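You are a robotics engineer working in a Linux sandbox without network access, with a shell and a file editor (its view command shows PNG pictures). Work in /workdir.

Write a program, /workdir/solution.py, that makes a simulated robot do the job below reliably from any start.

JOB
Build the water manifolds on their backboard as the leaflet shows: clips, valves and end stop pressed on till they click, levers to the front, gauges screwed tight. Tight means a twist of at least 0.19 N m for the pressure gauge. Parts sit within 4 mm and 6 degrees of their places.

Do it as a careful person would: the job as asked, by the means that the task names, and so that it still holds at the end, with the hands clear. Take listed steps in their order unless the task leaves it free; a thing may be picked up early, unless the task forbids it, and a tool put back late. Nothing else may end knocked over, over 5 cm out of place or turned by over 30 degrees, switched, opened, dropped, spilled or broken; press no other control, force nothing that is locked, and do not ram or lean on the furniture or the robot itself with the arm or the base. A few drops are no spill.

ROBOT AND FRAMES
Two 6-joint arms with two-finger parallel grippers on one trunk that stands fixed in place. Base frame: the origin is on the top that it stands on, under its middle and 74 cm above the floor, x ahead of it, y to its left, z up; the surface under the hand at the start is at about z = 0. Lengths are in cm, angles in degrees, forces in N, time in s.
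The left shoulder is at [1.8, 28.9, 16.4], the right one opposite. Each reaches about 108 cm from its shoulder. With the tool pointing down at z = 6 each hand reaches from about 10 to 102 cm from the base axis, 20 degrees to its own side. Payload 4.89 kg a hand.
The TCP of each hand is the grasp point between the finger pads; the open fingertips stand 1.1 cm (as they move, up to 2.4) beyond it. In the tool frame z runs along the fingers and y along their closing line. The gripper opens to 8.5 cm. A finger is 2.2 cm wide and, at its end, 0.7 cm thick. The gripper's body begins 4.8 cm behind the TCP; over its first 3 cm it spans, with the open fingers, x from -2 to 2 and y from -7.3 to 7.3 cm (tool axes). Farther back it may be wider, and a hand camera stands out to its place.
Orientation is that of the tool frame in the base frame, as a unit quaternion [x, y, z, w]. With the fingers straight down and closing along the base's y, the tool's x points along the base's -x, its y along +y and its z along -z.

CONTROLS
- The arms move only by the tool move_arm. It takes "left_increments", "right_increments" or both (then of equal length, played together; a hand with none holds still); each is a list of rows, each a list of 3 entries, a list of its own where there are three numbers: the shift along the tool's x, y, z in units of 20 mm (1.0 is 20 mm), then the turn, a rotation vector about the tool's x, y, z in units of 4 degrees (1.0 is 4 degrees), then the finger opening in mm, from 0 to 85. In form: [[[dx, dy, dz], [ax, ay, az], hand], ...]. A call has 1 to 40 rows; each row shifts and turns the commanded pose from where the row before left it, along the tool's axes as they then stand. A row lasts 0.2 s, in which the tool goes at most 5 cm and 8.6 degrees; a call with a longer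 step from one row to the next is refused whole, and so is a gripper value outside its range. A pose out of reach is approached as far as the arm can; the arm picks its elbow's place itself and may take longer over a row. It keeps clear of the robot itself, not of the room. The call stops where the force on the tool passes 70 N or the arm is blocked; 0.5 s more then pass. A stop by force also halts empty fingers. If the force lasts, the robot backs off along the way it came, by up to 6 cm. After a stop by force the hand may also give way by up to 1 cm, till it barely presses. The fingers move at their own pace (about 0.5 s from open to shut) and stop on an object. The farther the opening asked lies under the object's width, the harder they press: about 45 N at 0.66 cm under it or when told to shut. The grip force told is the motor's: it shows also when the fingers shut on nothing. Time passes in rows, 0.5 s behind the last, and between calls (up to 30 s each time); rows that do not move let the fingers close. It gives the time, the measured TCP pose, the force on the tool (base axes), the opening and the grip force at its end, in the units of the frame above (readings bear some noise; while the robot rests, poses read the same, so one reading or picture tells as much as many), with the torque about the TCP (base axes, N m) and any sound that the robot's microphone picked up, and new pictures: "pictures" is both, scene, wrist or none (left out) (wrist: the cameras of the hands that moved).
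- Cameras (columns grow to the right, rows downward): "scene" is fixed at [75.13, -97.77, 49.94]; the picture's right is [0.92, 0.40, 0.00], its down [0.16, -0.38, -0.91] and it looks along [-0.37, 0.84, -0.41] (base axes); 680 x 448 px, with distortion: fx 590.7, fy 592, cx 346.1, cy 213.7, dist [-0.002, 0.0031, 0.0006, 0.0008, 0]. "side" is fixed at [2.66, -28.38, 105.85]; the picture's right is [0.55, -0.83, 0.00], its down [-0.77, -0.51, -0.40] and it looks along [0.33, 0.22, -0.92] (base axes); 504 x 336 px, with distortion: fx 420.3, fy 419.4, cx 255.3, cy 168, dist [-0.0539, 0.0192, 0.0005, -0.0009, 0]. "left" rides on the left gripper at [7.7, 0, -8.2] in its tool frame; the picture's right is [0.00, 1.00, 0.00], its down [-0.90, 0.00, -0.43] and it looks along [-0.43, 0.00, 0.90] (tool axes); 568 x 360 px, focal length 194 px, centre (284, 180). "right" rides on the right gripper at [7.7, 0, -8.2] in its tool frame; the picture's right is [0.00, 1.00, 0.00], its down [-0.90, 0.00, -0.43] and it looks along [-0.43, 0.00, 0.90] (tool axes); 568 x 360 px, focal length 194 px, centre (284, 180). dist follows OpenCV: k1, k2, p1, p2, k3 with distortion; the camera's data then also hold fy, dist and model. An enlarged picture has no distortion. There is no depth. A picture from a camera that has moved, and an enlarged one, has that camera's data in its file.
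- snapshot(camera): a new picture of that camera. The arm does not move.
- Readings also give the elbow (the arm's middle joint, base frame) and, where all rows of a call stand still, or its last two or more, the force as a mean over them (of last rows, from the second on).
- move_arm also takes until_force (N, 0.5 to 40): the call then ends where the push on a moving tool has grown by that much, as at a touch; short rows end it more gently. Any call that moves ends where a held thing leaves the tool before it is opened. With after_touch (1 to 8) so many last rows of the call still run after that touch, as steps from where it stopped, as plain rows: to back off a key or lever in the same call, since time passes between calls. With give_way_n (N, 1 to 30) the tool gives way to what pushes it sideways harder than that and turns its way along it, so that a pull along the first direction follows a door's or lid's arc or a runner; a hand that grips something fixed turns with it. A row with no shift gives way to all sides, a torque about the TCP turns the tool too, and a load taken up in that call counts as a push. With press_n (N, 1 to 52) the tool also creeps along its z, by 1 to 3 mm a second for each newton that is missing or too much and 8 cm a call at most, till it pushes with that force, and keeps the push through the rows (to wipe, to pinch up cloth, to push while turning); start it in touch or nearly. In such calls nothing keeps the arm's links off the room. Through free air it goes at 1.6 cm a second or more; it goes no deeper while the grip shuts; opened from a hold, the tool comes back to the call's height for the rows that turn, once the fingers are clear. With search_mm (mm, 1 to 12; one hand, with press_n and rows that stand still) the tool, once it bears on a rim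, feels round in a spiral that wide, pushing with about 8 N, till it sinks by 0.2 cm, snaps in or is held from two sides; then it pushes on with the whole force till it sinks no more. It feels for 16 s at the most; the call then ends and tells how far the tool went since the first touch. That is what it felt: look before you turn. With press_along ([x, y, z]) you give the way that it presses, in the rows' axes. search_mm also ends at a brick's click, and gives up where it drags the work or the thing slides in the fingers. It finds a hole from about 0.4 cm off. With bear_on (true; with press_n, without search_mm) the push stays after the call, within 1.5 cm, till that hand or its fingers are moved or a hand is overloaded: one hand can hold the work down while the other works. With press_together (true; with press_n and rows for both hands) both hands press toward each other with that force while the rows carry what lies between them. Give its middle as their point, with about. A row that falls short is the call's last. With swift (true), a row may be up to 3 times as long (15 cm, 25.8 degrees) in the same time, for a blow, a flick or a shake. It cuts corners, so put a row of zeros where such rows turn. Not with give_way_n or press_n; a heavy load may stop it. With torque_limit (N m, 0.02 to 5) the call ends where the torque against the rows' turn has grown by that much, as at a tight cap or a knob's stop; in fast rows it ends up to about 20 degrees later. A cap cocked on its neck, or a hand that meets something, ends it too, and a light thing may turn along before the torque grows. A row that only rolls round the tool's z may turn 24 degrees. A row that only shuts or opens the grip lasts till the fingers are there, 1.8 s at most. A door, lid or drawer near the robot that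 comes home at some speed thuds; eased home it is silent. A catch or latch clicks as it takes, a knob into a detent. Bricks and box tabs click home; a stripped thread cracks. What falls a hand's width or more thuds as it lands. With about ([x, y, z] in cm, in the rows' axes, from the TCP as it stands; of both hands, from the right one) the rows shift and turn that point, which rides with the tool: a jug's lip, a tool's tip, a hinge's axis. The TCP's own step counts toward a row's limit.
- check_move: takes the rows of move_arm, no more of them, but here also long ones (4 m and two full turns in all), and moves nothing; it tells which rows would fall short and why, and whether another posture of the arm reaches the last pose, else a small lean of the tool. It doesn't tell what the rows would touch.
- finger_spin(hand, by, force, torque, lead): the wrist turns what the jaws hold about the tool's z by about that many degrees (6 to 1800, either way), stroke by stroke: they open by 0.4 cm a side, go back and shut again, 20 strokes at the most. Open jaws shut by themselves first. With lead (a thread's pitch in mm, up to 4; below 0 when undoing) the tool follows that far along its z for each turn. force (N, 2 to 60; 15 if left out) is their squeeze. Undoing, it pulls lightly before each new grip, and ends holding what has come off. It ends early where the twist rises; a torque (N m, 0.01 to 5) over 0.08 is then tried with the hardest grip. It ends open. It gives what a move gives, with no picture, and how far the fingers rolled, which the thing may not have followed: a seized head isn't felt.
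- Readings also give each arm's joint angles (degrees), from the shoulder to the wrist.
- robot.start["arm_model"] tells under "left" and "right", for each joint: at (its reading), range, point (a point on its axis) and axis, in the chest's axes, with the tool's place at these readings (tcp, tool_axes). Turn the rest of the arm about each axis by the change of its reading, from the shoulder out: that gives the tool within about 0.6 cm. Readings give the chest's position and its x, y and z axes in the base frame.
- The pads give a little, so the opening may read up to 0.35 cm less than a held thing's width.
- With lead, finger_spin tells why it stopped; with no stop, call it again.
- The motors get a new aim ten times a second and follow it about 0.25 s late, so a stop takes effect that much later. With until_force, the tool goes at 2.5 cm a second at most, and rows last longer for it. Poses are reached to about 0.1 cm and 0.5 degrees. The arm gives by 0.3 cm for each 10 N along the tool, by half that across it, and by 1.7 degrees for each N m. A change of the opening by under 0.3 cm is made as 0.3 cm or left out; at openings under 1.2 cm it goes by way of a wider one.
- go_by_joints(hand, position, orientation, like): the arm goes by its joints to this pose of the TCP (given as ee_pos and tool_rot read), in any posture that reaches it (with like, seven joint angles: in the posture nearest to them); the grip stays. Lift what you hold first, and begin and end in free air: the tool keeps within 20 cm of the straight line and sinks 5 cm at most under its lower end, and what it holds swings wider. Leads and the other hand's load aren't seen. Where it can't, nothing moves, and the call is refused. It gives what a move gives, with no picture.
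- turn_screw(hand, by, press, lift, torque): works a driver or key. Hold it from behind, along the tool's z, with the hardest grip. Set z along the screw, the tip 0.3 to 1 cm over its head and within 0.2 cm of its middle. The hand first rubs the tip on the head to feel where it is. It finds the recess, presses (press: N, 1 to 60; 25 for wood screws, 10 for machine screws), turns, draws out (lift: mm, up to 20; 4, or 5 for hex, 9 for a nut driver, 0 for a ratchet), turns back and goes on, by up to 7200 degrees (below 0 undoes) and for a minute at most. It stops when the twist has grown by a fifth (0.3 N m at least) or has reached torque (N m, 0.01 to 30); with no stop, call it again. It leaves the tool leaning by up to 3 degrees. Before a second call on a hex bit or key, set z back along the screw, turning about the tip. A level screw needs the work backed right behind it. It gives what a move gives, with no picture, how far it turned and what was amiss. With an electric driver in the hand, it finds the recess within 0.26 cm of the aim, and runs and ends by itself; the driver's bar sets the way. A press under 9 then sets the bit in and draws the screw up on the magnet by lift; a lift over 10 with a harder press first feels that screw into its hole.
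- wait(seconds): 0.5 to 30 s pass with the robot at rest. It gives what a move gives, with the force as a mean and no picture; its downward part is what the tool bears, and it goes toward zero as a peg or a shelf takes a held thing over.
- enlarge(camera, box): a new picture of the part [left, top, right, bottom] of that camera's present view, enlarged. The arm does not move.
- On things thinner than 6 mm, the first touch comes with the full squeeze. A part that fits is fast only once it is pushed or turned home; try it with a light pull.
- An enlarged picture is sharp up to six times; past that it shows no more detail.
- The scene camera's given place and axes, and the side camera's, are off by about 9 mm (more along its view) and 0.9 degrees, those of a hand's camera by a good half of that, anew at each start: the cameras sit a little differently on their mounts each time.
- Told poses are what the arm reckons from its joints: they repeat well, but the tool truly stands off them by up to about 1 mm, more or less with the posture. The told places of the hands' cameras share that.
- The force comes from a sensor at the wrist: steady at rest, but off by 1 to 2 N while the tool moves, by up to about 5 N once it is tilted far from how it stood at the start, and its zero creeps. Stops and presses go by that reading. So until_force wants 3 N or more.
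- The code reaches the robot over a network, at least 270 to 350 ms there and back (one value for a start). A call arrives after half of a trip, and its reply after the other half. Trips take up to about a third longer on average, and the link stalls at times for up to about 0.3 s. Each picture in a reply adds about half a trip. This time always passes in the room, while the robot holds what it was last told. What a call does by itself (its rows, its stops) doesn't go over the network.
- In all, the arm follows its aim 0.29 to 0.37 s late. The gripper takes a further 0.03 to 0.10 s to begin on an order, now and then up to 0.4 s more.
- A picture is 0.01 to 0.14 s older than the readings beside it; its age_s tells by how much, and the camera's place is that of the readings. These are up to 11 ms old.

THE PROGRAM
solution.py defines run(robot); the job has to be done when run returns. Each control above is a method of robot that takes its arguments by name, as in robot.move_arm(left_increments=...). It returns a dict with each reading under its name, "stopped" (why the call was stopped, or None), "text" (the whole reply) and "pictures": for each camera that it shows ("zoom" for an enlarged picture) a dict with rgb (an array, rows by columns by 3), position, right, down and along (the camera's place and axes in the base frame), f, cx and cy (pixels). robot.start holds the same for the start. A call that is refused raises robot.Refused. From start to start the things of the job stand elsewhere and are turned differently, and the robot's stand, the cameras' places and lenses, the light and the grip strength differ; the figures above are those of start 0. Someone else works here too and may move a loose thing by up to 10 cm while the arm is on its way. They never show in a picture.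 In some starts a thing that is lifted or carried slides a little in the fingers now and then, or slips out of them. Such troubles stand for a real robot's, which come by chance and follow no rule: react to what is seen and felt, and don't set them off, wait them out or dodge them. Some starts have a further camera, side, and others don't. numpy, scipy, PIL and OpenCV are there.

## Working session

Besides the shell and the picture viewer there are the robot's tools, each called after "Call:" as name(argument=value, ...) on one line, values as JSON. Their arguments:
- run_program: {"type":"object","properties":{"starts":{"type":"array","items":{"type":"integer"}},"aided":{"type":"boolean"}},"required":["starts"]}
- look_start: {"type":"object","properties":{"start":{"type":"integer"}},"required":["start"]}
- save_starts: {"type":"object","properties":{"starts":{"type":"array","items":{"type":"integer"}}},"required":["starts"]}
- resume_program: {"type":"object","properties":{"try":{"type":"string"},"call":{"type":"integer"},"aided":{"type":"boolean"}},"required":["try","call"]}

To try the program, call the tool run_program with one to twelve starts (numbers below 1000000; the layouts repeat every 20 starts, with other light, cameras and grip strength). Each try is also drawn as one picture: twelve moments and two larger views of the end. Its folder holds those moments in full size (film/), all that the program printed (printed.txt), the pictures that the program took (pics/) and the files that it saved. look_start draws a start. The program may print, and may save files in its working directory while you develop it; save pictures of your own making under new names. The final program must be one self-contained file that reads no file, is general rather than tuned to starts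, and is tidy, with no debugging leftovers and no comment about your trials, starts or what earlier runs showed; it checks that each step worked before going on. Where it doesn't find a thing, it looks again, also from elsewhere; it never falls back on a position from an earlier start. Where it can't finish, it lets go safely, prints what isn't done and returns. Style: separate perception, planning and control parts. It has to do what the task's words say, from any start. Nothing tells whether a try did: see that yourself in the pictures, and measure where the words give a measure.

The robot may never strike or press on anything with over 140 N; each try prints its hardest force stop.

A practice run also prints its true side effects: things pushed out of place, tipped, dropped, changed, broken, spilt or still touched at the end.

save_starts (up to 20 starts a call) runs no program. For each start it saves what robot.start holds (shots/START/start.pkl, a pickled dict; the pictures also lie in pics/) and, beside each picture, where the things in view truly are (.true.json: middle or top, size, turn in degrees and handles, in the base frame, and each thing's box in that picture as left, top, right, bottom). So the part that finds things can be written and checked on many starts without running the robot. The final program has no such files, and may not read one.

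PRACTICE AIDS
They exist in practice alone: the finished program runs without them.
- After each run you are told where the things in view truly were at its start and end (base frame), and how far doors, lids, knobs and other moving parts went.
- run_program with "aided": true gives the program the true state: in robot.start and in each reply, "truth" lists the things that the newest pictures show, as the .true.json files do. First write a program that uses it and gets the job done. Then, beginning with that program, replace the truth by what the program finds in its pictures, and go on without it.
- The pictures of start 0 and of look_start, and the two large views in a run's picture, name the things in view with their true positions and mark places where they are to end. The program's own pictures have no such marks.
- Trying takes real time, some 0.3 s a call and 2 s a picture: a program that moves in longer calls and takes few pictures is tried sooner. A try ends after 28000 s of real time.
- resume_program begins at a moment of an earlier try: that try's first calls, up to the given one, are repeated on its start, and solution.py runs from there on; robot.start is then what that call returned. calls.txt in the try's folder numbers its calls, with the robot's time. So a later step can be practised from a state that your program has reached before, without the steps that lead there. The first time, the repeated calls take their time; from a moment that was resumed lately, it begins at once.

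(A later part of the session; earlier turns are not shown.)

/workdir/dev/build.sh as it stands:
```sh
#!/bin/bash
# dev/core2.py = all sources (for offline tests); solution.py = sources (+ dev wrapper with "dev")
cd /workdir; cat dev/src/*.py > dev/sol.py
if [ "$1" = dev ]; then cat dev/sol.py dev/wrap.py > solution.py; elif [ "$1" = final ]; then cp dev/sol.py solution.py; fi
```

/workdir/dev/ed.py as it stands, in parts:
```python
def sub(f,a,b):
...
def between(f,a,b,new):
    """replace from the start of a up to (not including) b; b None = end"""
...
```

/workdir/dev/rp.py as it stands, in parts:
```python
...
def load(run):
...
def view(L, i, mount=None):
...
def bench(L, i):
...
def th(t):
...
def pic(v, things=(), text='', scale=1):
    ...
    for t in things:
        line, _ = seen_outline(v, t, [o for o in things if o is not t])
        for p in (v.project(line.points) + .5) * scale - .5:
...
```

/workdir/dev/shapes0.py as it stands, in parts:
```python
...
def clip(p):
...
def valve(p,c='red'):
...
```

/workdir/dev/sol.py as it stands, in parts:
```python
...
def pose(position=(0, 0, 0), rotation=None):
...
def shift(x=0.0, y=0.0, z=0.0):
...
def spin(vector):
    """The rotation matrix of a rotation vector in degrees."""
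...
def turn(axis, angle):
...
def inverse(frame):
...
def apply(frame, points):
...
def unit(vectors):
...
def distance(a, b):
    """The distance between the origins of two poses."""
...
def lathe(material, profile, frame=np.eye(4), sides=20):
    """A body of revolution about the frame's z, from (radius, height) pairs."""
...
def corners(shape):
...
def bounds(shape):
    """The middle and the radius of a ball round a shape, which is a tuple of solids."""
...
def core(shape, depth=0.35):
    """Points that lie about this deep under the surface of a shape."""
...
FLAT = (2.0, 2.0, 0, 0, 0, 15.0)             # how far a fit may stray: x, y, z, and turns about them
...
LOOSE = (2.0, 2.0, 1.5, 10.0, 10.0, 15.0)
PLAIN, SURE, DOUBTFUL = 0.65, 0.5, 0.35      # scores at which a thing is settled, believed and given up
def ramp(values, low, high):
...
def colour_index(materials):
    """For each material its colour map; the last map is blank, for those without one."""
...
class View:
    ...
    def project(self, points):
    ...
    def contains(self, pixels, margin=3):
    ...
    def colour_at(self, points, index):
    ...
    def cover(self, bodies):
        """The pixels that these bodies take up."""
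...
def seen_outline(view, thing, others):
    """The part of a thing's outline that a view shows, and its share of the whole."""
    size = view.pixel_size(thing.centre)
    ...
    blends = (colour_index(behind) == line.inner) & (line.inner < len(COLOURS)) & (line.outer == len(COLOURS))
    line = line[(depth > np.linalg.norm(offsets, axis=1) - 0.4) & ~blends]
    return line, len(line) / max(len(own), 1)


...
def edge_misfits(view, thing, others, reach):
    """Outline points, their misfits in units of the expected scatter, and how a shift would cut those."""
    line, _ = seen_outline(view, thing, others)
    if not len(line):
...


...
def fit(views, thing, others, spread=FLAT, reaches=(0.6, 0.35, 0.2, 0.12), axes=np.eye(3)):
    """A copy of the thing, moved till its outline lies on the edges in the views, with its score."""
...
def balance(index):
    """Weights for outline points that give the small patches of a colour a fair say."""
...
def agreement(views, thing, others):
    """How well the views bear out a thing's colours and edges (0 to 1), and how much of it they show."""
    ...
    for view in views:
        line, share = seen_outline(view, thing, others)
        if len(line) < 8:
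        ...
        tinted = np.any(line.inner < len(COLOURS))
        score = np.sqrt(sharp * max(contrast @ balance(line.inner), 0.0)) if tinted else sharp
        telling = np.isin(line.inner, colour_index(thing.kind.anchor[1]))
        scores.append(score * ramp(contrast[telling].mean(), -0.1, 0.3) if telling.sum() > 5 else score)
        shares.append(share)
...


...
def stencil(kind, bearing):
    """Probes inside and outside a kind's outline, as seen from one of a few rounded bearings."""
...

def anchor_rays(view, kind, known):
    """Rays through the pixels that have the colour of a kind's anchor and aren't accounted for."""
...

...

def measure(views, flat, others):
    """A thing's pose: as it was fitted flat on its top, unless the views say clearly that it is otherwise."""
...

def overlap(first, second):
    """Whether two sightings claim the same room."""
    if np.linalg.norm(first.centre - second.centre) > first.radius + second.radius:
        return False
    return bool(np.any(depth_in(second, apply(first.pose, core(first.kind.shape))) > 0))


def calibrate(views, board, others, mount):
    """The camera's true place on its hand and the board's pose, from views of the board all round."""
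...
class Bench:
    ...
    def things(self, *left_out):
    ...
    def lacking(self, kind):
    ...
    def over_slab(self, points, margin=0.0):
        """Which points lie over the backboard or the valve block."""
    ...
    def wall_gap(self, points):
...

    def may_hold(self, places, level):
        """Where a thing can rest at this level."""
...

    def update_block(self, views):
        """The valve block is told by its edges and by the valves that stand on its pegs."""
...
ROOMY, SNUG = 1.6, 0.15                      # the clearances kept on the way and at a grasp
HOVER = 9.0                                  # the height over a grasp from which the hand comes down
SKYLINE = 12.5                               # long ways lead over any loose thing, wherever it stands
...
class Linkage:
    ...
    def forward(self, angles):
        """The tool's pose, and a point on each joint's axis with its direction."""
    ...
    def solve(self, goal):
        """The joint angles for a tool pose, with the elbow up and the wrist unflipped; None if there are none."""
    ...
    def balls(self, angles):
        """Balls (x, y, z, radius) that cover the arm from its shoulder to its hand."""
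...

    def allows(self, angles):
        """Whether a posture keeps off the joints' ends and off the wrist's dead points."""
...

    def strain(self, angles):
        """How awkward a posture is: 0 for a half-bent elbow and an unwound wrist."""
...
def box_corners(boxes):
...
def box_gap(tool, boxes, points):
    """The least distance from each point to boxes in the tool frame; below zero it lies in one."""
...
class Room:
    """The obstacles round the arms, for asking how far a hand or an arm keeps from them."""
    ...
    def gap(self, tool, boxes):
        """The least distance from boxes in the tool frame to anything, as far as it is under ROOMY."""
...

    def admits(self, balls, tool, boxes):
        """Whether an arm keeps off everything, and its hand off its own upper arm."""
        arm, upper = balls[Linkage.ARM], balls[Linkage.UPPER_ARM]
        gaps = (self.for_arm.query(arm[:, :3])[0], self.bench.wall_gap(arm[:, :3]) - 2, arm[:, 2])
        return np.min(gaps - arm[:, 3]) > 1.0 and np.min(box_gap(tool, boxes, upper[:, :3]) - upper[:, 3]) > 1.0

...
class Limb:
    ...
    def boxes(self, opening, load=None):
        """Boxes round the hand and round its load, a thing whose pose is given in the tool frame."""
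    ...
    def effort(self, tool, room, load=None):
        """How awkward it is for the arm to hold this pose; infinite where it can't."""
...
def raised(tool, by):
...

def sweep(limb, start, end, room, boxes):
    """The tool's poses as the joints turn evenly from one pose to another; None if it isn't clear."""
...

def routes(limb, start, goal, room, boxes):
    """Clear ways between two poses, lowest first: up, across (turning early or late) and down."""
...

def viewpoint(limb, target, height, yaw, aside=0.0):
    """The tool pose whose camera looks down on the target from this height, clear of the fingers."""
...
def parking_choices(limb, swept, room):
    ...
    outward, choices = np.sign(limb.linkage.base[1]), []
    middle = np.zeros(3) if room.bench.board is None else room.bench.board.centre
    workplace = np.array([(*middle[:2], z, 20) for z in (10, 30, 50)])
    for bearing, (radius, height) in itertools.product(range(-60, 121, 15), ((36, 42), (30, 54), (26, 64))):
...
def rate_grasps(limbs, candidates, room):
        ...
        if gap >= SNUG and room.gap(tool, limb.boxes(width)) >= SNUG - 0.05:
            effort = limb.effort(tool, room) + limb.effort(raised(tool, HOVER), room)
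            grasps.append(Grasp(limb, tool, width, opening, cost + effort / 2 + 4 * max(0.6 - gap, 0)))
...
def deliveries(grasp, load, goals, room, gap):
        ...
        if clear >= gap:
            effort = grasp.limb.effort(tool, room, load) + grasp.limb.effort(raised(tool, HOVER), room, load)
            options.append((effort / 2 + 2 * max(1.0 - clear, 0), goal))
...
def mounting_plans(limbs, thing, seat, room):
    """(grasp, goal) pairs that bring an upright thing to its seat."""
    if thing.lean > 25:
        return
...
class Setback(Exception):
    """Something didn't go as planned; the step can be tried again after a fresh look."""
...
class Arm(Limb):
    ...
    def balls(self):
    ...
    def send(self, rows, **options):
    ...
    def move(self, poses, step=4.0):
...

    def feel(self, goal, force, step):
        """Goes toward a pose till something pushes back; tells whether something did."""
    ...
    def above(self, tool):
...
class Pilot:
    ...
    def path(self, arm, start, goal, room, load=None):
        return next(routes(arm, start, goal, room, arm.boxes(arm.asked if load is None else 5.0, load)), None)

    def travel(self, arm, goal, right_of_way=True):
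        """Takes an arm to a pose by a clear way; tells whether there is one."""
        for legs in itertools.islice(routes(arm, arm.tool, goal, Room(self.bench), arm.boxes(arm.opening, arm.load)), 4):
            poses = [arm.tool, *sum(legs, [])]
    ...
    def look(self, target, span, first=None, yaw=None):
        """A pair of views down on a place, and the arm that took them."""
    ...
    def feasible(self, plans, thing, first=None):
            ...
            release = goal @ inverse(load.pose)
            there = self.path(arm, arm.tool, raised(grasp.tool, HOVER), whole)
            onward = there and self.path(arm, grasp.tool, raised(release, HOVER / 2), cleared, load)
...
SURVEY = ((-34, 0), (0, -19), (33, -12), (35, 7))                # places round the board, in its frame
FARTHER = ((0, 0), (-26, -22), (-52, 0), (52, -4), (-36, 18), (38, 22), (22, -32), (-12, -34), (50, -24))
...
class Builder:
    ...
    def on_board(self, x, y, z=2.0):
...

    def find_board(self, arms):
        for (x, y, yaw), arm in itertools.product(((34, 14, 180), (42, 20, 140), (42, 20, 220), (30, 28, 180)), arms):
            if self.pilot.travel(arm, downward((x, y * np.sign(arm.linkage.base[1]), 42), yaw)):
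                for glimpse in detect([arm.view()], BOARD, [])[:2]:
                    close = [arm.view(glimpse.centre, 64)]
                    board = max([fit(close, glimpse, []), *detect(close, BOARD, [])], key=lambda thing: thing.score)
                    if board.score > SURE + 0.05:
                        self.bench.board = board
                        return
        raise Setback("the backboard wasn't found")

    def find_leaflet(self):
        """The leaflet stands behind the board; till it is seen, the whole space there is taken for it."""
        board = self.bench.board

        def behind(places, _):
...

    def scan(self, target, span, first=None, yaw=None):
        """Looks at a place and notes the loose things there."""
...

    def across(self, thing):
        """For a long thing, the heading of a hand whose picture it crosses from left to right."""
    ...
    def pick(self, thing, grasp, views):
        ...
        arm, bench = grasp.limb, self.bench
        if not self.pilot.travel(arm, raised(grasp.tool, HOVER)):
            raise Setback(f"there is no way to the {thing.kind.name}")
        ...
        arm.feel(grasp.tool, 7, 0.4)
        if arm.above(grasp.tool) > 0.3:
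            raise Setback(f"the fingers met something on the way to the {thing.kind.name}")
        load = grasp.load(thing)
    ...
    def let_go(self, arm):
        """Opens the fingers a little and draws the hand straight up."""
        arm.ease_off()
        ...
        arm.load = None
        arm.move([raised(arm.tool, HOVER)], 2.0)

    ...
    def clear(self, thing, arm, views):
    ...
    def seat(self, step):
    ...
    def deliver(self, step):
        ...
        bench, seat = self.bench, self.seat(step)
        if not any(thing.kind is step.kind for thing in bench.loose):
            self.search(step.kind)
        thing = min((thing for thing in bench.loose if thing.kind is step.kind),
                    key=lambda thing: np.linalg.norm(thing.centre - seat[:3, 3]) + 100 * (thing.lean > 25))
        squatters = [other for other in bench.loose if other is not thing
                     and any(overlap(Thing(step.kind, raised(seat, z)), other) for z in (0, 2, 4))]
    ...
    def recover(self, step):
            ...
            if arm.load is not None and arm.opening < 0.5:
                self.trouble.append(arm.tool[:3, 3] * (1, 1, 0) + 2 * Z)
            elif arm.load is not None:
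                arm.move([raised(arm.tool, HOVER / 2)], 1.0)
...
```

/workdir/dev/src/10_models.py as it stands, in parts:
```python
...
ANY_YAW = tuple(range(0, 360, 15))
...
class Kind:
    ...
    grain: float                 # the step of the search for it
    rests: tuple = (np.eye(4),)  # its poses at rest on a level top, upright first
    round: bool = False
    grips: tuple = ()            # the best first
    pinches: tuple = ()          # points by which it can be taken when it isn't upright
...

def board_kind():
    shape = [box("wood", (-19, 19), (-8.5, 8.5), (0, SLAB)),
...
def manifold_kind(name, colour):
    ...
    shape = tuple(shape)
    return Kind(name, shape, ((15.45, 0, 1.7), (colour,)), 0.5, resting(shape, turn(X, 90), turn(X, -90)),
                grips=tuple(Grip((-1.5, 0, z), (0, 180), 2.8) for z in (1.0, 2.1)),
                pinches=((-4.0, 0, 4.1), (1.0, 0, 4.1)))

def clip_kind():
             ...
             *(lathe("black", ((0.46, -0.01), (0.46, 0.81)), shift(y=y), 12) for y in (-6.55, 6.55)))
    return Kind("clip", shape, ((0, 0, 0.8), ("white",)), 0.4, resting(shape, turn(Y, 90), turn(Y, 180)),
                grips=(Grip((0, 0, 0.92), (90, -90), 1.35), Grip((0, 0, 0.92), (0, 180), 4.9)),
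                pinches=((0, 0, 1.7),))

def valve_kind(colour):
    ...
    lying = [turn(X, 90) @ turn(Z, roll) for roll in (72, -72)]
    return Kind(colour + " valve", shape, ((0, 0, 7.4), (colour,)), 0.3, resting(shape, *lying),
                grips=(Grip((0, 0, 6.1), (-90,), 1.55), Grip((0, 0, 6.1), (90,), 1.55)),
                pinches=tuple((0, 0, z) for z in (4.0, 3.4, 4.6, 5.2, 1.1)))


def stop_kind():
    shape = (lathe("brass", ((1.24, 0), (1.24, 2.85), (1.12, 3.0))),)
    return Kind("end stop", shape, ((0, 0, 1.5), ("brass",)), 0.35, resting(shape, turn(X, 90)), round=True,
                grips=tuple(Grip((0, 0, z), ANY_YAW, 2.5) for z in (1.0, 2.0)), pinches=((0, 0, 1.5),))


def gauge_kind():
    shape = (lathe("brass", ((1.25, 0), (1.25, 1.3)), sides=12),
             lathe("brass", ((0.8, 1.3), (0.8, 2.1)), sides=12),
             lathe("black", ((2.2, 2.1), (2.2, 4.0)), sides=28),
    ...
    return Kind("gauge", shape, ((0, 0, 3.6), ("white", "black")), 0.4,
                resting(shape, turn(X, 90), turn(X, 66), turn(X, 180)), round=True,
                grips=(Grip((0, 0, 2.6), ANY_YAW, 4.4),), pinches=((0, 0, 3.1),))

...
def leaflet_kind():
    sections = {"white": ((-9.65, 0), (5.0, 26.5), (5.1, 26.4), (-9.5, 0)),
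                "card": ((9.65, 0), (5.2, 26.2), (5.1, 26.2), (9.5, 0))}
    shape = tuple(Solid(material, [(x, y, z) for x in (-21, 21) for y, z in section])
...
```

View /workdir/dev/m.png

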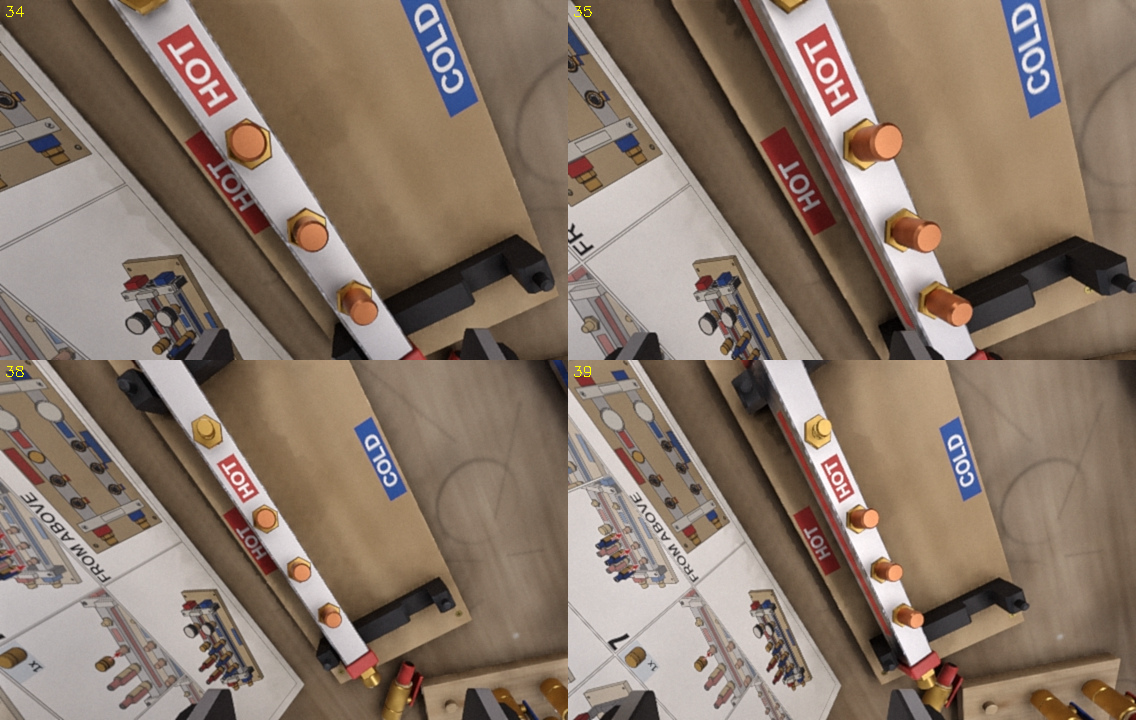

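```bash
cd /workdir && cat > dev/t4.py <<'E'
from rp import *
L=load('022_start12')
b=bench(L,36)
print(th(b.leaflet), [t for t in L[34]['truth'] if 'leaf' in t['name']])
for t in b.loose: print(th(t), apply(inverse(b.leaflet.pose),t.centre))
ims=[pic(view(L,i),[t for t in b.things() if t.kind is CLIP or t.kind is LEAFLET],str(i)) for i in (34,35)]
cv2.imwrite('/workdir/dev/m.png', np.hstack(ims))
E
cd dev && python3 t4.py
```

```text
leaflet       c=[62.89  1.74 13.25] yaw=-89.1 lean=0.0 s=0.59 [{'name': 'manifold leaflet', 'centre': [62.4, 1.6, 13.3], 'size': [42.0, 19.3, 26.5], 'yaw': -89.0, 'tilt': 0, 'foot_top_z': [0.0, 26.5]}]
end stop      c=[33.73 40.78  3.3 ] yaw=-3.6 lean=0.0 s=0.83 [-39.46 -28.58   3.3 ]
blue valve    c=[39.07 39.21  6.01] yaw=-105.8 lean=0.0 s=0.76 [-37.81 -23.26   6.01]
blue valve    c=[27.55 42.61  6.01] yaw=-106.8 lean=0.0 s=0.71 [-41.39 -34.73   6.01]
blue valve    c=[31.59 35.    6.01] yaw=-89.3 lean=0.0 s=0.67 [-33.71 -30.8    6.01]
gauge         c=[ 25.43 -28.31   2.12] yaw=6.2 lean=0.0 s=0.67 [ 29.5  -37.9    2.13]
clip          c=[ 41.37 -28.49   1.11] yaw=74.5 lean=0.0 s=0.93 [ 29.91 -21.96   1.11]
gauge         c=[ 54.05 -30.92   2.13] yaw=-3.0 lean=0.0 s=0.94 [32.52 -9.32  2.13]
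clip          c=[ 37.18 -18.51   1.1 ] yaw=112.5 lean=0.0 s=0.66 [ 19.87 -26.01   1.1 ]
cold manifold c=[15.17  3.59  2.75] yaw=-77.7 lean=0.0 s=0.77 [ -2.56 -47.69   2.75]
red valve     c=[42.33 29.27  1.09] yaw=-44.4 lean=90.0 s=0.67 [-27.83 -20.15   1.09]
clip          c=[53.75  0.01  1.66] yaw=0.4 lean=5.2 s=0.76 [ 1.6  -9.16  1.66]
clip          c=[53.12 12.52  1.7 ] yaw=-179.8 lean=177.1 s=0.77 [-10.92  -9.61   1.7 ]
```

View /workdir/dev/m.png

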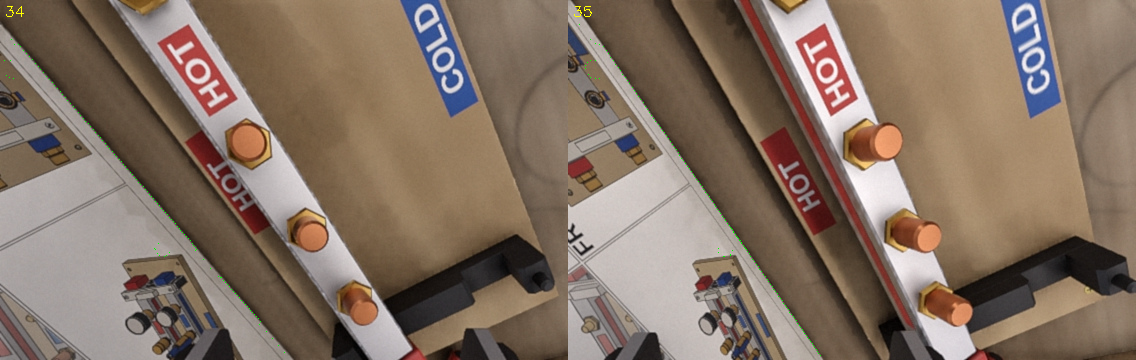

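```bash
cd /workdir && cp -r dev/src bak/src_022
python3 - <<'E'
import sys; sys.path.insert(0,'dev')
from ed import *
# ---- models
sub('m','''    rests: tuple = (np.eye(4),)  # its poses at rest on a level top, upright first
''','''    rests: tuple = (np.eye(4),)  # its poses at rest on a level top, upright first
    tumbles: tuple = ()          # the ways in which it may be turned when it has fallen on other things
''')
sub('m','''def board_kind():''','''def tumbling(tilt_axis, tilts, roll_axis=Z, rolls=(0,)):
    return tuple(turn(tilt_axis, tilt) @ turn(roll_axis, roll) for tilt in tilts for roll in rolls)


def board_kind():''')
sub('m','''resting(shape, turn(X, 90), turn(X, -90)),
''','''resting(shape, turn(X, 90), turn(X, -90)),
                tumbling(Y, (0, -7, 7), X, range(-90, 91, 30)),
''')
sub('m','''resting(shape, turn(Y, 90), turn(Y, 180)),
''','''resting(shape, turn(Y, 90), turn(Y, 180)),
                tumbling(X, (0, -12, 12, -26, 26), Y, range(0, 360, 45)),
''')
sub('m','''resting(shape, *lying),
''','''resting(shape, *lying),
                (np.eye(4), *tumbling(X, (25, 50, 70, 90, 110, 130), Z, range(0, 360, 45))),
''')
between('m','def stop_kind():','def gauge_kind','''def stop_kind():
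    shape = (lathe("brass", ((1.24, 0), (1.24, 2.85), (1.12, 3.0))),
             lathe("black", ((0.85, -0.01), (0.85, 0)), sides=14))
    return Kind("end stop", shape, ((0, 0, 1.5), ("brass",)), 0.35, resting(shape, turn(X, 90), turn(X, 180)),
                tumbling(X, range(0, 181, 20)), round=True,
                grips=tuple(Grip((0, 0, z), ANY_YAW, 2.5) for z in (1.0, 2.0)), pinches=((0, 0, 1.5),))


''')
sub('m','''turn(X, 66), turn(X, 180)), round=True,
                grips''','''turn(X, 66), turn(X, 180)), tumbling(X, range(0, 181, 20)),
                round=True, grips''')
sub('m','''"card": ((9.65, 0), (5.2, 26.2), (5.1, 26.2), (9.5, 0))}''','''"card": ((-9.4, 0), (5.1, 26.2), (5.2, 26.2), (9.65, 0))}''')
# ---- perception
between('p','def anchor_rays','def measure','''def strange_pixels(view, kind, known):
    """The pixels that have the colour of a kind's anchor and aren't accounted for, and a step to sample them by."""
    step = max(kind.grain * view.focal / max(view.eye[2], 10.0), 1.0)
    colours = kind.anchor[1]
    accounted = [([solid for solid in thing.kind.shape if solid.material in colours or thing.kind is LEAFLET],
                  thing.pose) for thing in known]
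    mask = (view.colours[..., colour_index(colours)].max(2) > 0.5) * (1 - view.cover([*view.robot, *accounted]))
    return cv2.morphologyEx(mask, cv2.MORPH_CLOSE, np.ones((int(4 * step) | 1,) * 2)) > 0, step


def anchor_places(view, kind, known, heights):
    """For each height, the points there that the view shows in the colour of a kind's anchor."""
    mask, step = strange_pixels(view, kind, known)
    grid = np.mgrid[0:mask.shape[1] - 1:step, 0:mask.shape[0] - 1:step].reshape(2, -1).T.round().astype(int)
    rays = view.rays(grid[mask[grid[:, 1], grid[:, 0]]])
    rays = rays[rays[:, 2] < -0.3]
    return [view.eye + rays * ((height - view.eye[2]) / rays[:, 2:]) for height in heights]


def match(view, kind, way, origins, probes=slice(None)):
    """How well a view's colours follow the outline of a kind, turned this way, at each of these origins."""
    bearings = np.round(3 * unit(view.eye - origins - way @ bounds(kind.shape)[0]) @ way).astype(int)
    _, first, group = np.unique(bearings @ (1, 8, 64), return_index=True, return_inverse=True)
    stencils = [stencil(kind, tuple(bearing)) for bearing in bearings[first]]
    inside, outside, index = (np.array(part)[:, probes] for part in zip(*stencils))
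    inner, outer = (view.colour_at(origins[:, None] + (side @ way.T)[group], index[group])
                    for side in (inside, outside))
    return np.mean(inner - outer, axis=1)


def proposals(views, kind, rest, places):
    """Scored poses that match the pictures: turned as in the rest, in any heading, the anchor at one of the places."""
    span = np.linalg.norm(apply(rest, corners(kind.shape))[:, :2] - apply(rest, kind.anchor[0])[:2], axis=1).max()
    turns = 1 if kind.round and abs(rest[2, 2]) > 0.99 else int(np.clip(4.5 * span / kind.grain, 30, 180))
    for yaw in np.arange(turns) * 360 / turns:
        way = spin(Z * yaw) @ rest[:3, :3]
        origins = places - way @ kind.anchor[0]
        for probes, least in ((slice(12), 0.15), (slice(None), 0.25)):
            if len(origins):
                origins = origins[match(views[0], kind, way, origins, probes) > least]
        if len(origins):
            scores = np.mean([match(view, kind, way, origins) for view in views], axis=0)
            yield from ((scores[k], pose(origins[k], way)) for k in np.argsort(-scores)[:40])


def refine(views, kind, known, guesses, spread):
    """Fits the most promising of the (score, pose, sort) guesses that differ from each other; the best first."""
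    tried, sightings = [], []
    for score, frame, sort in sorted(guesses, key=lambda guess: -guess[0]):
        guess = Thing(kind, frame)
        centre = guess.centre
        if any(np.linalg.norm(place - centre) < 3 and (sort == other_sort or other_score > score + 0.15)
               for other_score, other_sort, place in tried):
            continue
        tried.append((score, sort, centre))
        sighting = fit(views, guess, known, spread, np.array([1.8, 1.0, 0.55, 0.3]) * kind.grain)
        if agreement(views, sighting, known)[1] > 0.4:
            sightings.append(sighting)
        if len(tried) >= 20:
            break
    return sorted(sightings, key=lambda thing: -thing.score)


def detect(views, kind, known, levels=(0.0,), wanted=lambda places, level: np.ones(len(places), bool)):
    """Sightings of a kind at rest on a level top in the first view, besides the known things; the best first."""
    sorts = list(itertools.product(levels, kind.rests))
    layers = anchor_places(views[0], kind, known, [level + apply(rest, kind.anchor[0])[2] for level, rest in sorts])
    guesses = [(score - 0.05 * (rest is not kind.rests[0]), frame, sort)
               for sort, ((level, rest), places) in enumerate(zip(sorts, layers))
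               for score, frame in proposals(views, kind, rest, places[wanted(places, level)])]
    return refine(views, kind, known, guesses, FLAT)


def detect_tumbled(views, kind, known, wanted):
    """Sightings of a kind that lies anyhow, at the places where both views show its anchor's colour."""
    places = np.vstack(anchor_places(views[0], kind, known, np.arange(0.6, 15, 2 * kind.grain)))
    places = places[wanted(places) & views[1].contains(views[1].project(places))]
    columns, rows = views[1].project(places).round().astype(int).T
    places = places[strange_pixels(views[1], kind, known)[0][rows, columns]]
    places = places[np.argsort(np.linalg.norm(views[1].project(places) - views[1].middle, axis=1))[:3000]]
    guesses = []
    for sort, way in enumerate(kind.tumbles):
        lowest = apply(way, kind.anchor[0])[2] - apply(way, corners(kind.shape))[:, 2].min()
        guesses += [(*guess, sort) for guess in proposals(views, kind, way, places[places[:, 2] > lowest - 1])]
    return refine(views, kind, known, guesses, LOOSE)


''')
between('p','def overlap','def calibrate','''def overlap(first, second):
    """The share of one thing that claims the same room as another."""
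    if np.linalg.norm(first.centre - second.centre) > first.radius + second.radius:
        return 0.0
    return np.mean(depth_in(second, apply(first.pose, core(first.kind.shape))) > 0)


''')
between('p','    def may_hold','    def update_block','''    def may_hold(self, places, level=None):
        """Where a thing can be: at all, or at rest on this level."""
        inside = (self.wall_gap(places) > 2) & (np.hypot(*places[:, :2].T) > 6) & (depth_in(self.leaflet, places) < -1)
        if level is None:
            return inside
        if level == 0:
            return inside & ~self.over_slab(places, -2.0)
        return inside & (self.over_slab(places, 5.0) | (self.block is None))

    def update(self, views, sought=None):
        """Brings the loose things into line with a pair of views; the sought kind may lie in any way."""
        due = [thing for thing in self.loose if agreement(views, thing, self.things(thing))[1] > 0.5]
        again = [fit(views, thing, self.things(thing)) for thing in due]
        self.loose = [thing for thing in self.loose if thing not in due]
        self.admit(views, [thing for thing in again if thing.kind is not STOP], PLAIN)
        kinds = [kind for kind in KIT if sum(thing.kind is kind for thing in self.mounted) < KIT[kind]]
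        tumbled = []
        if sought is not None and self.lacking(sought) > 0:
            tumbled = [Thing(sought, thing.pose, thing.score - 0.08)
                       for thing in detect_tumbled(views, sought, self.things(), self.may_hold)]
        for order in (views, views[::-1]):
            fresh = [thing for kind in kinds for thing in detect(order, kind, self.things(), (0.0, SLAB), self.may_hold)]
            self.admit(views, again + fresh + tumbled, SURE)
        self.admit(views, again, DOUBTFUL)
        self.update_block(views)

    def admit(self, views, sightings, least):
        """Notes the sightings that earn this score, the best first, where nothing else is known to be."""
        def merit(thing):
            """The end stop comes late, as it looks much like the foot of a valve."""
            return thing.score - 0.08 * (thing.lean > 20) - 0.25 * (thing.kind is STOP)

        for sighting in sorted(sightings, key=merit, reverse=True):
            needed = least if self.lacking(sighting.kind) > 0 else PLAIN
            if sighting.score > needed - 0.15 and self.has_room(sighting):
                thing = measure(views, fit(views, sighting, self.things()), self.things())
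                if thing.score > needed and self.has_room(thing) and agreement(views, thing, self.things())[1] > 0.35:
                    self.loose.append(thing)
                    self.footing.append(thing.centre[:2])

    def has_room(self, thing):
        """Whether a thing can be where it seems to be; hollow parts may stand over pins and stubs."""
        return (not any(overlap(thing, other) for other in self.loose)
                and all(overlap(thing, other) < 0.2 for other in (self.board, self.leaflet, *self.mounted))
                and apply(thing.pose, corners(thing.kind.shape))[:, 2].min() > -1.0)

''')
E
dev/build.sh dev && cat > dev/t4.py <<'E'
from rp import *
import time
L=load('022_start17')
for i in (16,61,63,65):
    vs=[view(L,i),view(L,i+1)]; b=bench(L,i)
    t=time.time(); b.update(vs); print(i,'%.1fs'%(time.time()-t))
    for s in b.loose:
        if np.linalg.norm(s.centre-(43.4,29.9,3))<6 or s.kind is STOP: print('   ',th(s))
L=load('022_start12')
for i in (34,38,50):
    vs=[view(L,i),view(L,i+1)]; b=bench(L,34)
    t=time.time(); b.update(vs,MANIFOLD['red']); print(i,'%.1fs'%(time.time()-t),len(b.loose))
    for s in b.loose:
        if s.kind in (MANIFOLD['red'],CLIP): print('   ',th(s))
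E
cd dev && python3 t4.py
```

```text
16 6.8s
    end stop      c=[45.84 41.21  3.3 ] yaw=3.9 lean=0.0 s=0.84
    red valve     c=[43.39 29.92  3.  ] yaw=-67.8 lean=87.6 s=0.73
61 2.0s
    end stop      c=[45.87 41.26  3.3 ] yaw=-22.0 lean=0.0 s=0.90
    red valve     c=[43.45 29.94  3.02] yaw=-47.6 lean=86.6 s=0.74
63 1.7s
    red valve     c=[43.44 29.92  2.92] yaw=-35.4 lean=87.4 s=0.77
    end stop      c=[45.83 41.22  3.31] yaw=-4.2 lean=0.0 s=0.83
65 1.4s
    end stop      c=[45.79 41.2   3.31] yaw=-15.1 lean=0.0 s=0.84
    red valve     c=[43.44 29.91  2.95] yaw=-38.4 lean=87.0 s=0.78
34 9.0s 12
    clip          c=[ 41.37 -28.49   1.11] yaw=74.5 lean=0.0 s=0.93
    clip          c=[ 37.18 -18.51   1.1 ] yaw=112.5 lean=0.0 s=0.66
    clip          c=[53.3  -0.09  2.9 ] yaw=-179.3 lean=0.0 s=0.69
    clip          c=[53.01 12.5   1.95] yaw=-179.5 lean=178.6 s=0.67
38 8.4s 12
    clip          c=[ 41.37 -28.49   1.11] yaw=74.5 lean=0.0 s=0.93
    clip          c=[ 37.18 -18.51   1.1 ] yaw=112.5 lean=0.0 s=0.66
    hot manifold  c=[43.17  3.89  5.96] yaw=90.1 lean=17.3 s=0.53
50 8.1s 11
    clip          c=[ 41.37 -28.49   1.11] yaw=74.5 lean=0.0 s=0.93
    clip          c=[ 37.18 -18.51   1.1 ] yaw=112.5 lean=0.0 s=0.66
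    hot manifold  c=[43.17  6.02  6.12] yaw=-90.0 lean=17.8 s=0.77
```

```bash
cd /workdir && python3 - <<'E'
import sys; sys.path.insert(0,'dev')
from ed import *
sub('p','''    """The part of a thing's outline that a view shows, and its share of the whole."""''','''    """The part of a thing's outline that a view shows, with its shares of the whole and of the unhidden part."""''')
sub('p','''    line = line[(depth > np.linalg.norm(offsets, axis=1) - 0.4) & ~blends]
    return line, len(line) / max(len(own), 1)''','''    unhidden = depth > np.linalg.norm(offsets, axis=1) - 0.4
    line = line[unhidden & ~blends]
    return line, len(line) / max(len(own), 1), len(line) / max(unhidden.sum(), 1)''')
sub('p','line, _ = seen_outline(view, thing, others)','line = seen_outline(view, thing, others)[0]')
sub('p','line, share = seen_outline(view, thing, others)','line, share, distinct = seen_outline(view, thing, others)')
sub('p','''        score = np.sqrt(sharp * max(contrast @ balance(line.inner), 0.0)) if tinted else sharp
''','''        score = np.sqrt(sharp * max(contrast @ balance(line.inner), 0.0)) if tinted else sharp
        score *= ramp(distinct, 0.3, 0.75)
''')
# ---- planning
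sub('l','''    def admits(self, balls, tool, boxes):
        """Whether an arm keeps off everything, and its hand off its own upper arm."""''','''    def admits(self, balls, tool, boxes, margin=ARM_ROOM):
        """Whether an arm keeps off everything, and its hand off its own upper arm."""''')
sub('l','''        return np.min(gaps - arm[:, 3]) > 1.0 and np.min(box_gap(tool, boxes, upper[:, :3]) - upper[:, 3]) > 1.0''',
'''        return min(np.min(gaps - arm[:, 3]), np.min(box_gap(tool, boxes, upper[:, :3]) - upper[:, 3])) > margin''')
sub('l','''HOVER = 9.0 ''','''ARM_ROOM = 1.0                               # and that of the arm's links
HOVER = 9.0 ''')
between('l','def sweep(','def viewpoint','''def backed(tool, by):
    return tool @ shift(z=-by)


def sweep(limb, start, end, room, boxes, slack):
    """The tool's poses as the joints turn evenly from one pose to another; None if it isn't clear."""
    first, last = limb.linkage.solve(start), limb.linkage.solve(end)
    if first is None or not limb.linkage.allows(last, slack):
        return None
    poses = []
    for angles in np.linspace(first, last, int(np.abs((last - first) * (2, 2, 0, 2, 1, 1, 1)).max() / 6) + 2):
        tool = limb.linkage.forward(angles)[0]
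        if (room.gap(tool, boxes) < ROOMY - slack
                or not room.admits(limb.linkage.balls(angles), tool, boxes, ARM_ROOM - slack)):
            return None
        poses.append(tool)
    return poses


def routes(limb, start, goal, room, boxes, slacks=(0.0,)):
    """Clear ways between two poses: up, across (turning early or late) and down; roomy and low ones first."""
    level = min(start[2, 3], goal[2, 3])
    if np.linalg.norm((goal - start)[:2, 3]) > 8:
        drops = [tool[2, 3] - apply(tool, box_corners(boxes))[:, 2].min() for tool in (start, goal)]
        level = max(level, SKYLINE + max(drops))
    for slack, rise, late in itertools.product(slacks, (0, 2, 4, 7, 11, 16, 22, 30), (0.0, 0.5, 1.0)):
        first, last = (raised(tool, max(level + rise - tool[2, 3], 0)) for tool in (start, goal))
        if min(room.gap(first, boxes), room.gap(last, boxes)) < ROOMY - slack:
            continue
        middle = pose(first[:3, 3] + late * (last[:3, 3] - first[:3, 3]), first[:3, :3])
        before = sweep(limb, first, middle, room, boxes, slack) if late else [first]
        after = before and sweep(limb, middle, last, room, boxes, slack)
        if after:
            yield [[first], before[1:] + after[1:], [goal]]


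''')
between('l','    def allows(','    def strain','''    def allows(self, angles, slack=0.0):
        """Whether a posture keeps off the joints' ends and off the wrist's dead points."""
        if angles is None:
            return False
        spare = np.minimum(angles - self.range[:, 0], self.range[:, 1] - angles)[np.ptp(self.range, axis=1) > 0]
        return min(spare.min(), 74 - abs(angles[5] - 90), angles[3] - 8) > 4 - 3 * slack

''')
sub('l','''    middle = np.zeros(3) if room.bench.board is None else room.bench.board.centre
    workplace = np.array([(*middle[:2], z, 20) for z in (10, 30, 50)])''','''    workplace = np.array([(*room.bench.board.centre[:2], z, 20) for z in (10, 30, 50)])''')
sub('l','effort = limb.effort(tool, room) + limb.effort(raised(tool, HOVER), room)','effort = limb.effort(tool, room) + limb.effort(backed(tool, HOVER), room)')
sub('l','grasp.limb.effort(raised(tool, HOVER), room, load)','grasp.limb.effort(backed(tool, HOVER), room, load)')
sub('l','''    """(grasp, goal) pairs that bring an upright thing to its seat."""
    if thing.lean > 25:''','''    """(grasp, goal) pairs that bring a thing to its seat, if it is upright enough."""
    if thing.lean > 50:''')
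# ---- control
sub('c','''        return next(routes(arm, start, goal, room, arm.boxes(arm.asked if load is None else 5.0, load)), None)''',
'''        return next(routes(arm, start, goal, room, arm.boxes(arm.asked if load is None else 5.0, load), SLACKS), None)''')
sub('c','''        for legs in itertools.islice(routes(arm, arm.tool, goal, Room(self.bench), arm.boxes(arm.opening, arm.load)), 4):''',
'''        ways = routes(arm, arm.tool, goal, Room(self.bench), arm.boxes(arm.opening, arm.load))
        for legs in itertools.islice(ways, 4):''')
sub('c',', load), SLACKS), None)',', load)), None)')
sub('l','def routes(limb, start, goal, room, boxes, slacks=(0.0,)):','def routes(limb, start, goal, room, boxes):')
sub('l','itertools.product(slacks, (0, 2,','itertools.product((0.0, 0.8), (0, 2,')
sub('c','arm.tool, raised(grasp.tool, HOVER), whole)','arm.tool, backed(grasp.tool, HOVER), whole)')
sub('c','''    def feel(self''','''    def withdraw(self, by):
        """Draws the hand back along its fingers, as far of this as it goes."""
        self.send(self.rows([backed(self.tool, by)], 2.0))

    def feel(self''')
# ---- job
between('j','    def find_board','    def find_leaflet','''    def find_board(self, arms):
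        """Till the board is seen, the wall behind it is unknown: the hands only turn and draw in."""
        starts = {arm: arm.tool for arm in arms}
        for inward, yaw, arm in itertools.product((0.1, 0.3), (0, 50, -50), arms):
            tool = shift(*((arm.linkage.base - starts[arm][:3, 3]) * (inward, inward, 0))) @ starts[arm] @ turn(Z, yaw)
            if self.pilot.travel(arm, tool, right_of_way=False):
                for glimpse in detect([arm.view()], BOARD, [])[:2]:
                    close = [arm.view(glimpse.centre, 64)]
                    board = max([fit(close, glimpse, []), *detect(close, BOARD, [])], key=lambda thing: thing.score)
                    if board.score > SURE + 0.05:
                        self.bench.board = board
                        return
        raise Setback("the backboard wasn't found")

''')
between('j','    def scan(','    def across','''    def scan(self, target, span, first=None, yaw=None, sought=None):
        """Looks at a place and notes the loose things there."""
        views, arm = self.pilot.look(target, span, first, yaw)
        self.bench.update(views, sought)
        return views, arm

    def search(self, kind):
        """Looks for a missing thing: where it was lost, then all over the bench, from new sides each time."""
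        self.rounds += 1
        lacking, close = self.bench.lacking(kind), 28 + 2 * bounds(kind.shape)[1]
        near = [thing.centre for thing in self.bench.loose if thing.kind in VALVE.values()][:1]
        block = [self.bench.block.centre] if self.bench.block else near
        places = [(place, span, side) for span, side in ((close, 0), (close + 20, 1), (close, 2))
                  for place in self.trouble[::-1]]
        places += [(place, close, 0) for place in block if kind is STOP or kind in VALVE.values()]
        places += [(self.on_board(*place), max(close, 52), 0) for place in SURVEY + FARTHER]
        for place, span, side in places:
            try:
                self.scan(place, span, yaw=180 + 75 * ((self.rounds + side) % 3 - 1), sought=kind)
            except Setback:
                continue
            if self.bench.lacking(kind) < lacking:
                return

    def inspect(self, thing, first):
        """A close look at a loose thing; gives it as now measured, with the views and the arm."""
        views, arm = self.scan(thing.centre, 24 + 1.3 * thing.radius, first, self.across(thing), thing.kind)
        self.trouble = [thing.centre]
        found = [other for other in self.bench.loose if other.kind is thing.kind and other is not thing
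                 and np.linalg.norm(other.centre - thing.centre) < 3]
        if thing in self.bench.loose:
            self.bench.loose.remove(thing)
        if not found:
            raise Setback(f"the {thing.kind.name} isn't where it was")
        return min(found, key=lambda other: np.linalg.norm(other.centre - thing.centre)), views, arm

''')
sub('j','if not self.pilot.travel(arm, raised(grasp.tool, HOVER)):','if not self.pilot.travel(arm, backed(grasp.tool, HOVER)):')
sub('j','''        if arm.above(grasp.tool) > 0.3:
            raise Setback(f"the fingers met''','''        if distance(arm.tool, grasp.tool) > 0.35:
            raise Setback(f"the fingers met''')
sub('j','''        """Opens the fingers a little and draws the hand straight up."""''','''        """Opens the fingers a little and draws the hand straight back."""''')
sub('j','''        arm.move([raised(arm.tool, HOVER)], 2.0)''','''        arm.withdraw(HOVER)''')
sub('j','''        if not any(thing.kind is step.kind for thing in bench.loose):
            self.search(step.kind)
        thing = min((thing for thing in bench.loose if thing.kind is step.kind),
                    key=lambda thing: np.linalg.norm(thing.centre - seat[:3, 3]) + 100 * (thing.lean > 25))
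''','''        if bench.lacking(step.kind) > 0:
            self.search(step.kind)
        thing = min((thing for thing in bench.loose if thing.kind is step.kind), default=None,
                    key=lambda thing: np.linalg.norm(thing.centre - seat[:3, 3]) + 100 * (thing.lean > 25))
        if thing is None:
            raise Setback(f"no {step.kind.name} was found")
''')
sub('j','''                self.trouble.append(arm.tool[:3, 3] * (1, 1, 0) + 2 * Z)
''','''                self.trouble.append(arm.tool[:3, 3] * (1, 1, 0) + 3 * Z)
                if arm.load.kind is step.kind and distance(arm.tool @ arm.load.pose, self.seat(step)) < 10:
                    step.delivered, step.fastened = True, step.means == "lay"
''')
E
sed -i 's/line, _ = seen_outline(v, t, \[o for o in things if o is not t\])/line = seen_outline(v, t, [o for o in things if o is not t])[0]/' dev/rp.py
dev/build.sh dev; cd dev; python3 t4.py | tail -12; cat t_detect.py | head -50
```

```text
    red valve     c=[43.44 29.91  2.95] yaw=-38.4 lean=87.0 s=0.78
34 10.7s 10
    clip          c=[ 41.37 -28.49   1.11] yaw=74.5 lean=0.0 s=0.93
    clip          c=[ 37.18 -18.51   1.1 ] yaw=112.5 lean=0.0 s=0.66
38 9.5s 12
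    clip          c=[ 41.37 -28.49   1.11] yaw=74.5 lean=0.0 s=0.93
    clip          c=[ 37.18 -18.51   1.1 ] yaw=112.5 lean=0.0 s=0.66
    hot manifold  c=[43.17  3.89  5.96] yaw=90.1 lean=17.3 s=0.53
50 9.1s 11
    clip          c=[ 41.37 -28.49   1.11] yaw=74.5 lean=0.0 s=0.93
    clip          c=[ 37.18 -18.51   1.1 ] yaw=112.5 lean=0.0 s=0.66
    hot manifold  c=[43.17  6.02  6.12] yaw=-90.0 lean=17.8 s=0.77
import sys;sys.path.insert(0,'/workdir/dev')
from data import *
from collections import defaultdict
NAME={'hot manifold':'hot manifold','cold manifold':'cold manifold','red valve':'ball valve','blue valve':'ball valve','clip':'saddle clip','gauge':'pressure gauge','end stop':'end stop'}
good=defaultdict(list);bad=defaultdict(list);tm=defaultdict(float);ims=[];miss=[];n=0
for s in S9:
    V,T,M=load9(s)
    b=max(detect([V[0]],BOARD,[])+detect([V[7]],BOARD,[]),key=lambda t:t.score)
    def behind(p):
        q=apply(inverse(b.pose),p);return (abs(q[:,0])<25)&(q[:,1]>10)&(q[:,1]<32)
    l=detect([V[16]],LEAFLET,[],wanted=behind)[0];lt=[t for t in T if 'leaf' in t['name']][0]
    print(s,'leaflet',(l.pose[:2,3]-lt['centre'][:2]),round(wrap(heading(l.pose[:,0])-lt['yaw']),1),round(l.score,2),'| in board:',apply(inverse(b.pose),[t['centre'] for t in T if t['name'][:4] in('cold','pres','sadd','valv')])[:,:2].round().astype(int).tolist())
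    on=lambda p:apply(inverse(b.pose),p)[:,1]<WALL_Y-4
    for k in [1,2,3,5,8,9,10,12,14,15]:
        v=V[k];known=[fit([v],b,[],reaches=(1.5,.8,.4)),l];n+=1
        for kind in KIT:
            t0=time.time();D=detect([v],kind,known,(0,SLAB) if kind in(STOP,*VALVE.values()) else (0,),on);tm[kind.name]+=time.time()-t0
            for d in D:
                ok=[t for t in T if t['name']==NAME[kind.name] and np.linalg.norm(d.centre-t['centre'])<2.2 and abs(d.lean-t['tilt'])<30]
                (good if ok else bad)[kind.name].append((round(d.score,2),s,k))
            known+=[d for d in D if d.score>.42]
        if k==14: ims.append(draw(v,known[2:],str(s)))
        for t in T:
            c=np.array(t['centre']);u=v.project(c)
            if t['name'] in NAME.values() and v.contains(u,50 if 'mani' not in t['name'] else 130) and not v.cover([v.gripper])[int(u[1]),int(u[0])] and not any(np.linalg.norm(d.centre-c)<2.2 for d in known): miss.append((s,k,t['name'][:6],t['tilt']))
for k in good: print(k,len(good[k]),'good pct',np.percentile([g[0] for g in good[k]],[0,10,50,90]),'bad',[(float(a),b,c) for a,b,c in sorted(bad[k])[::-1][:5]],'%.2fs'%(tm[k]/n))
print('miss',miss);mont(ims[:9],3,'v/a.png')
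```

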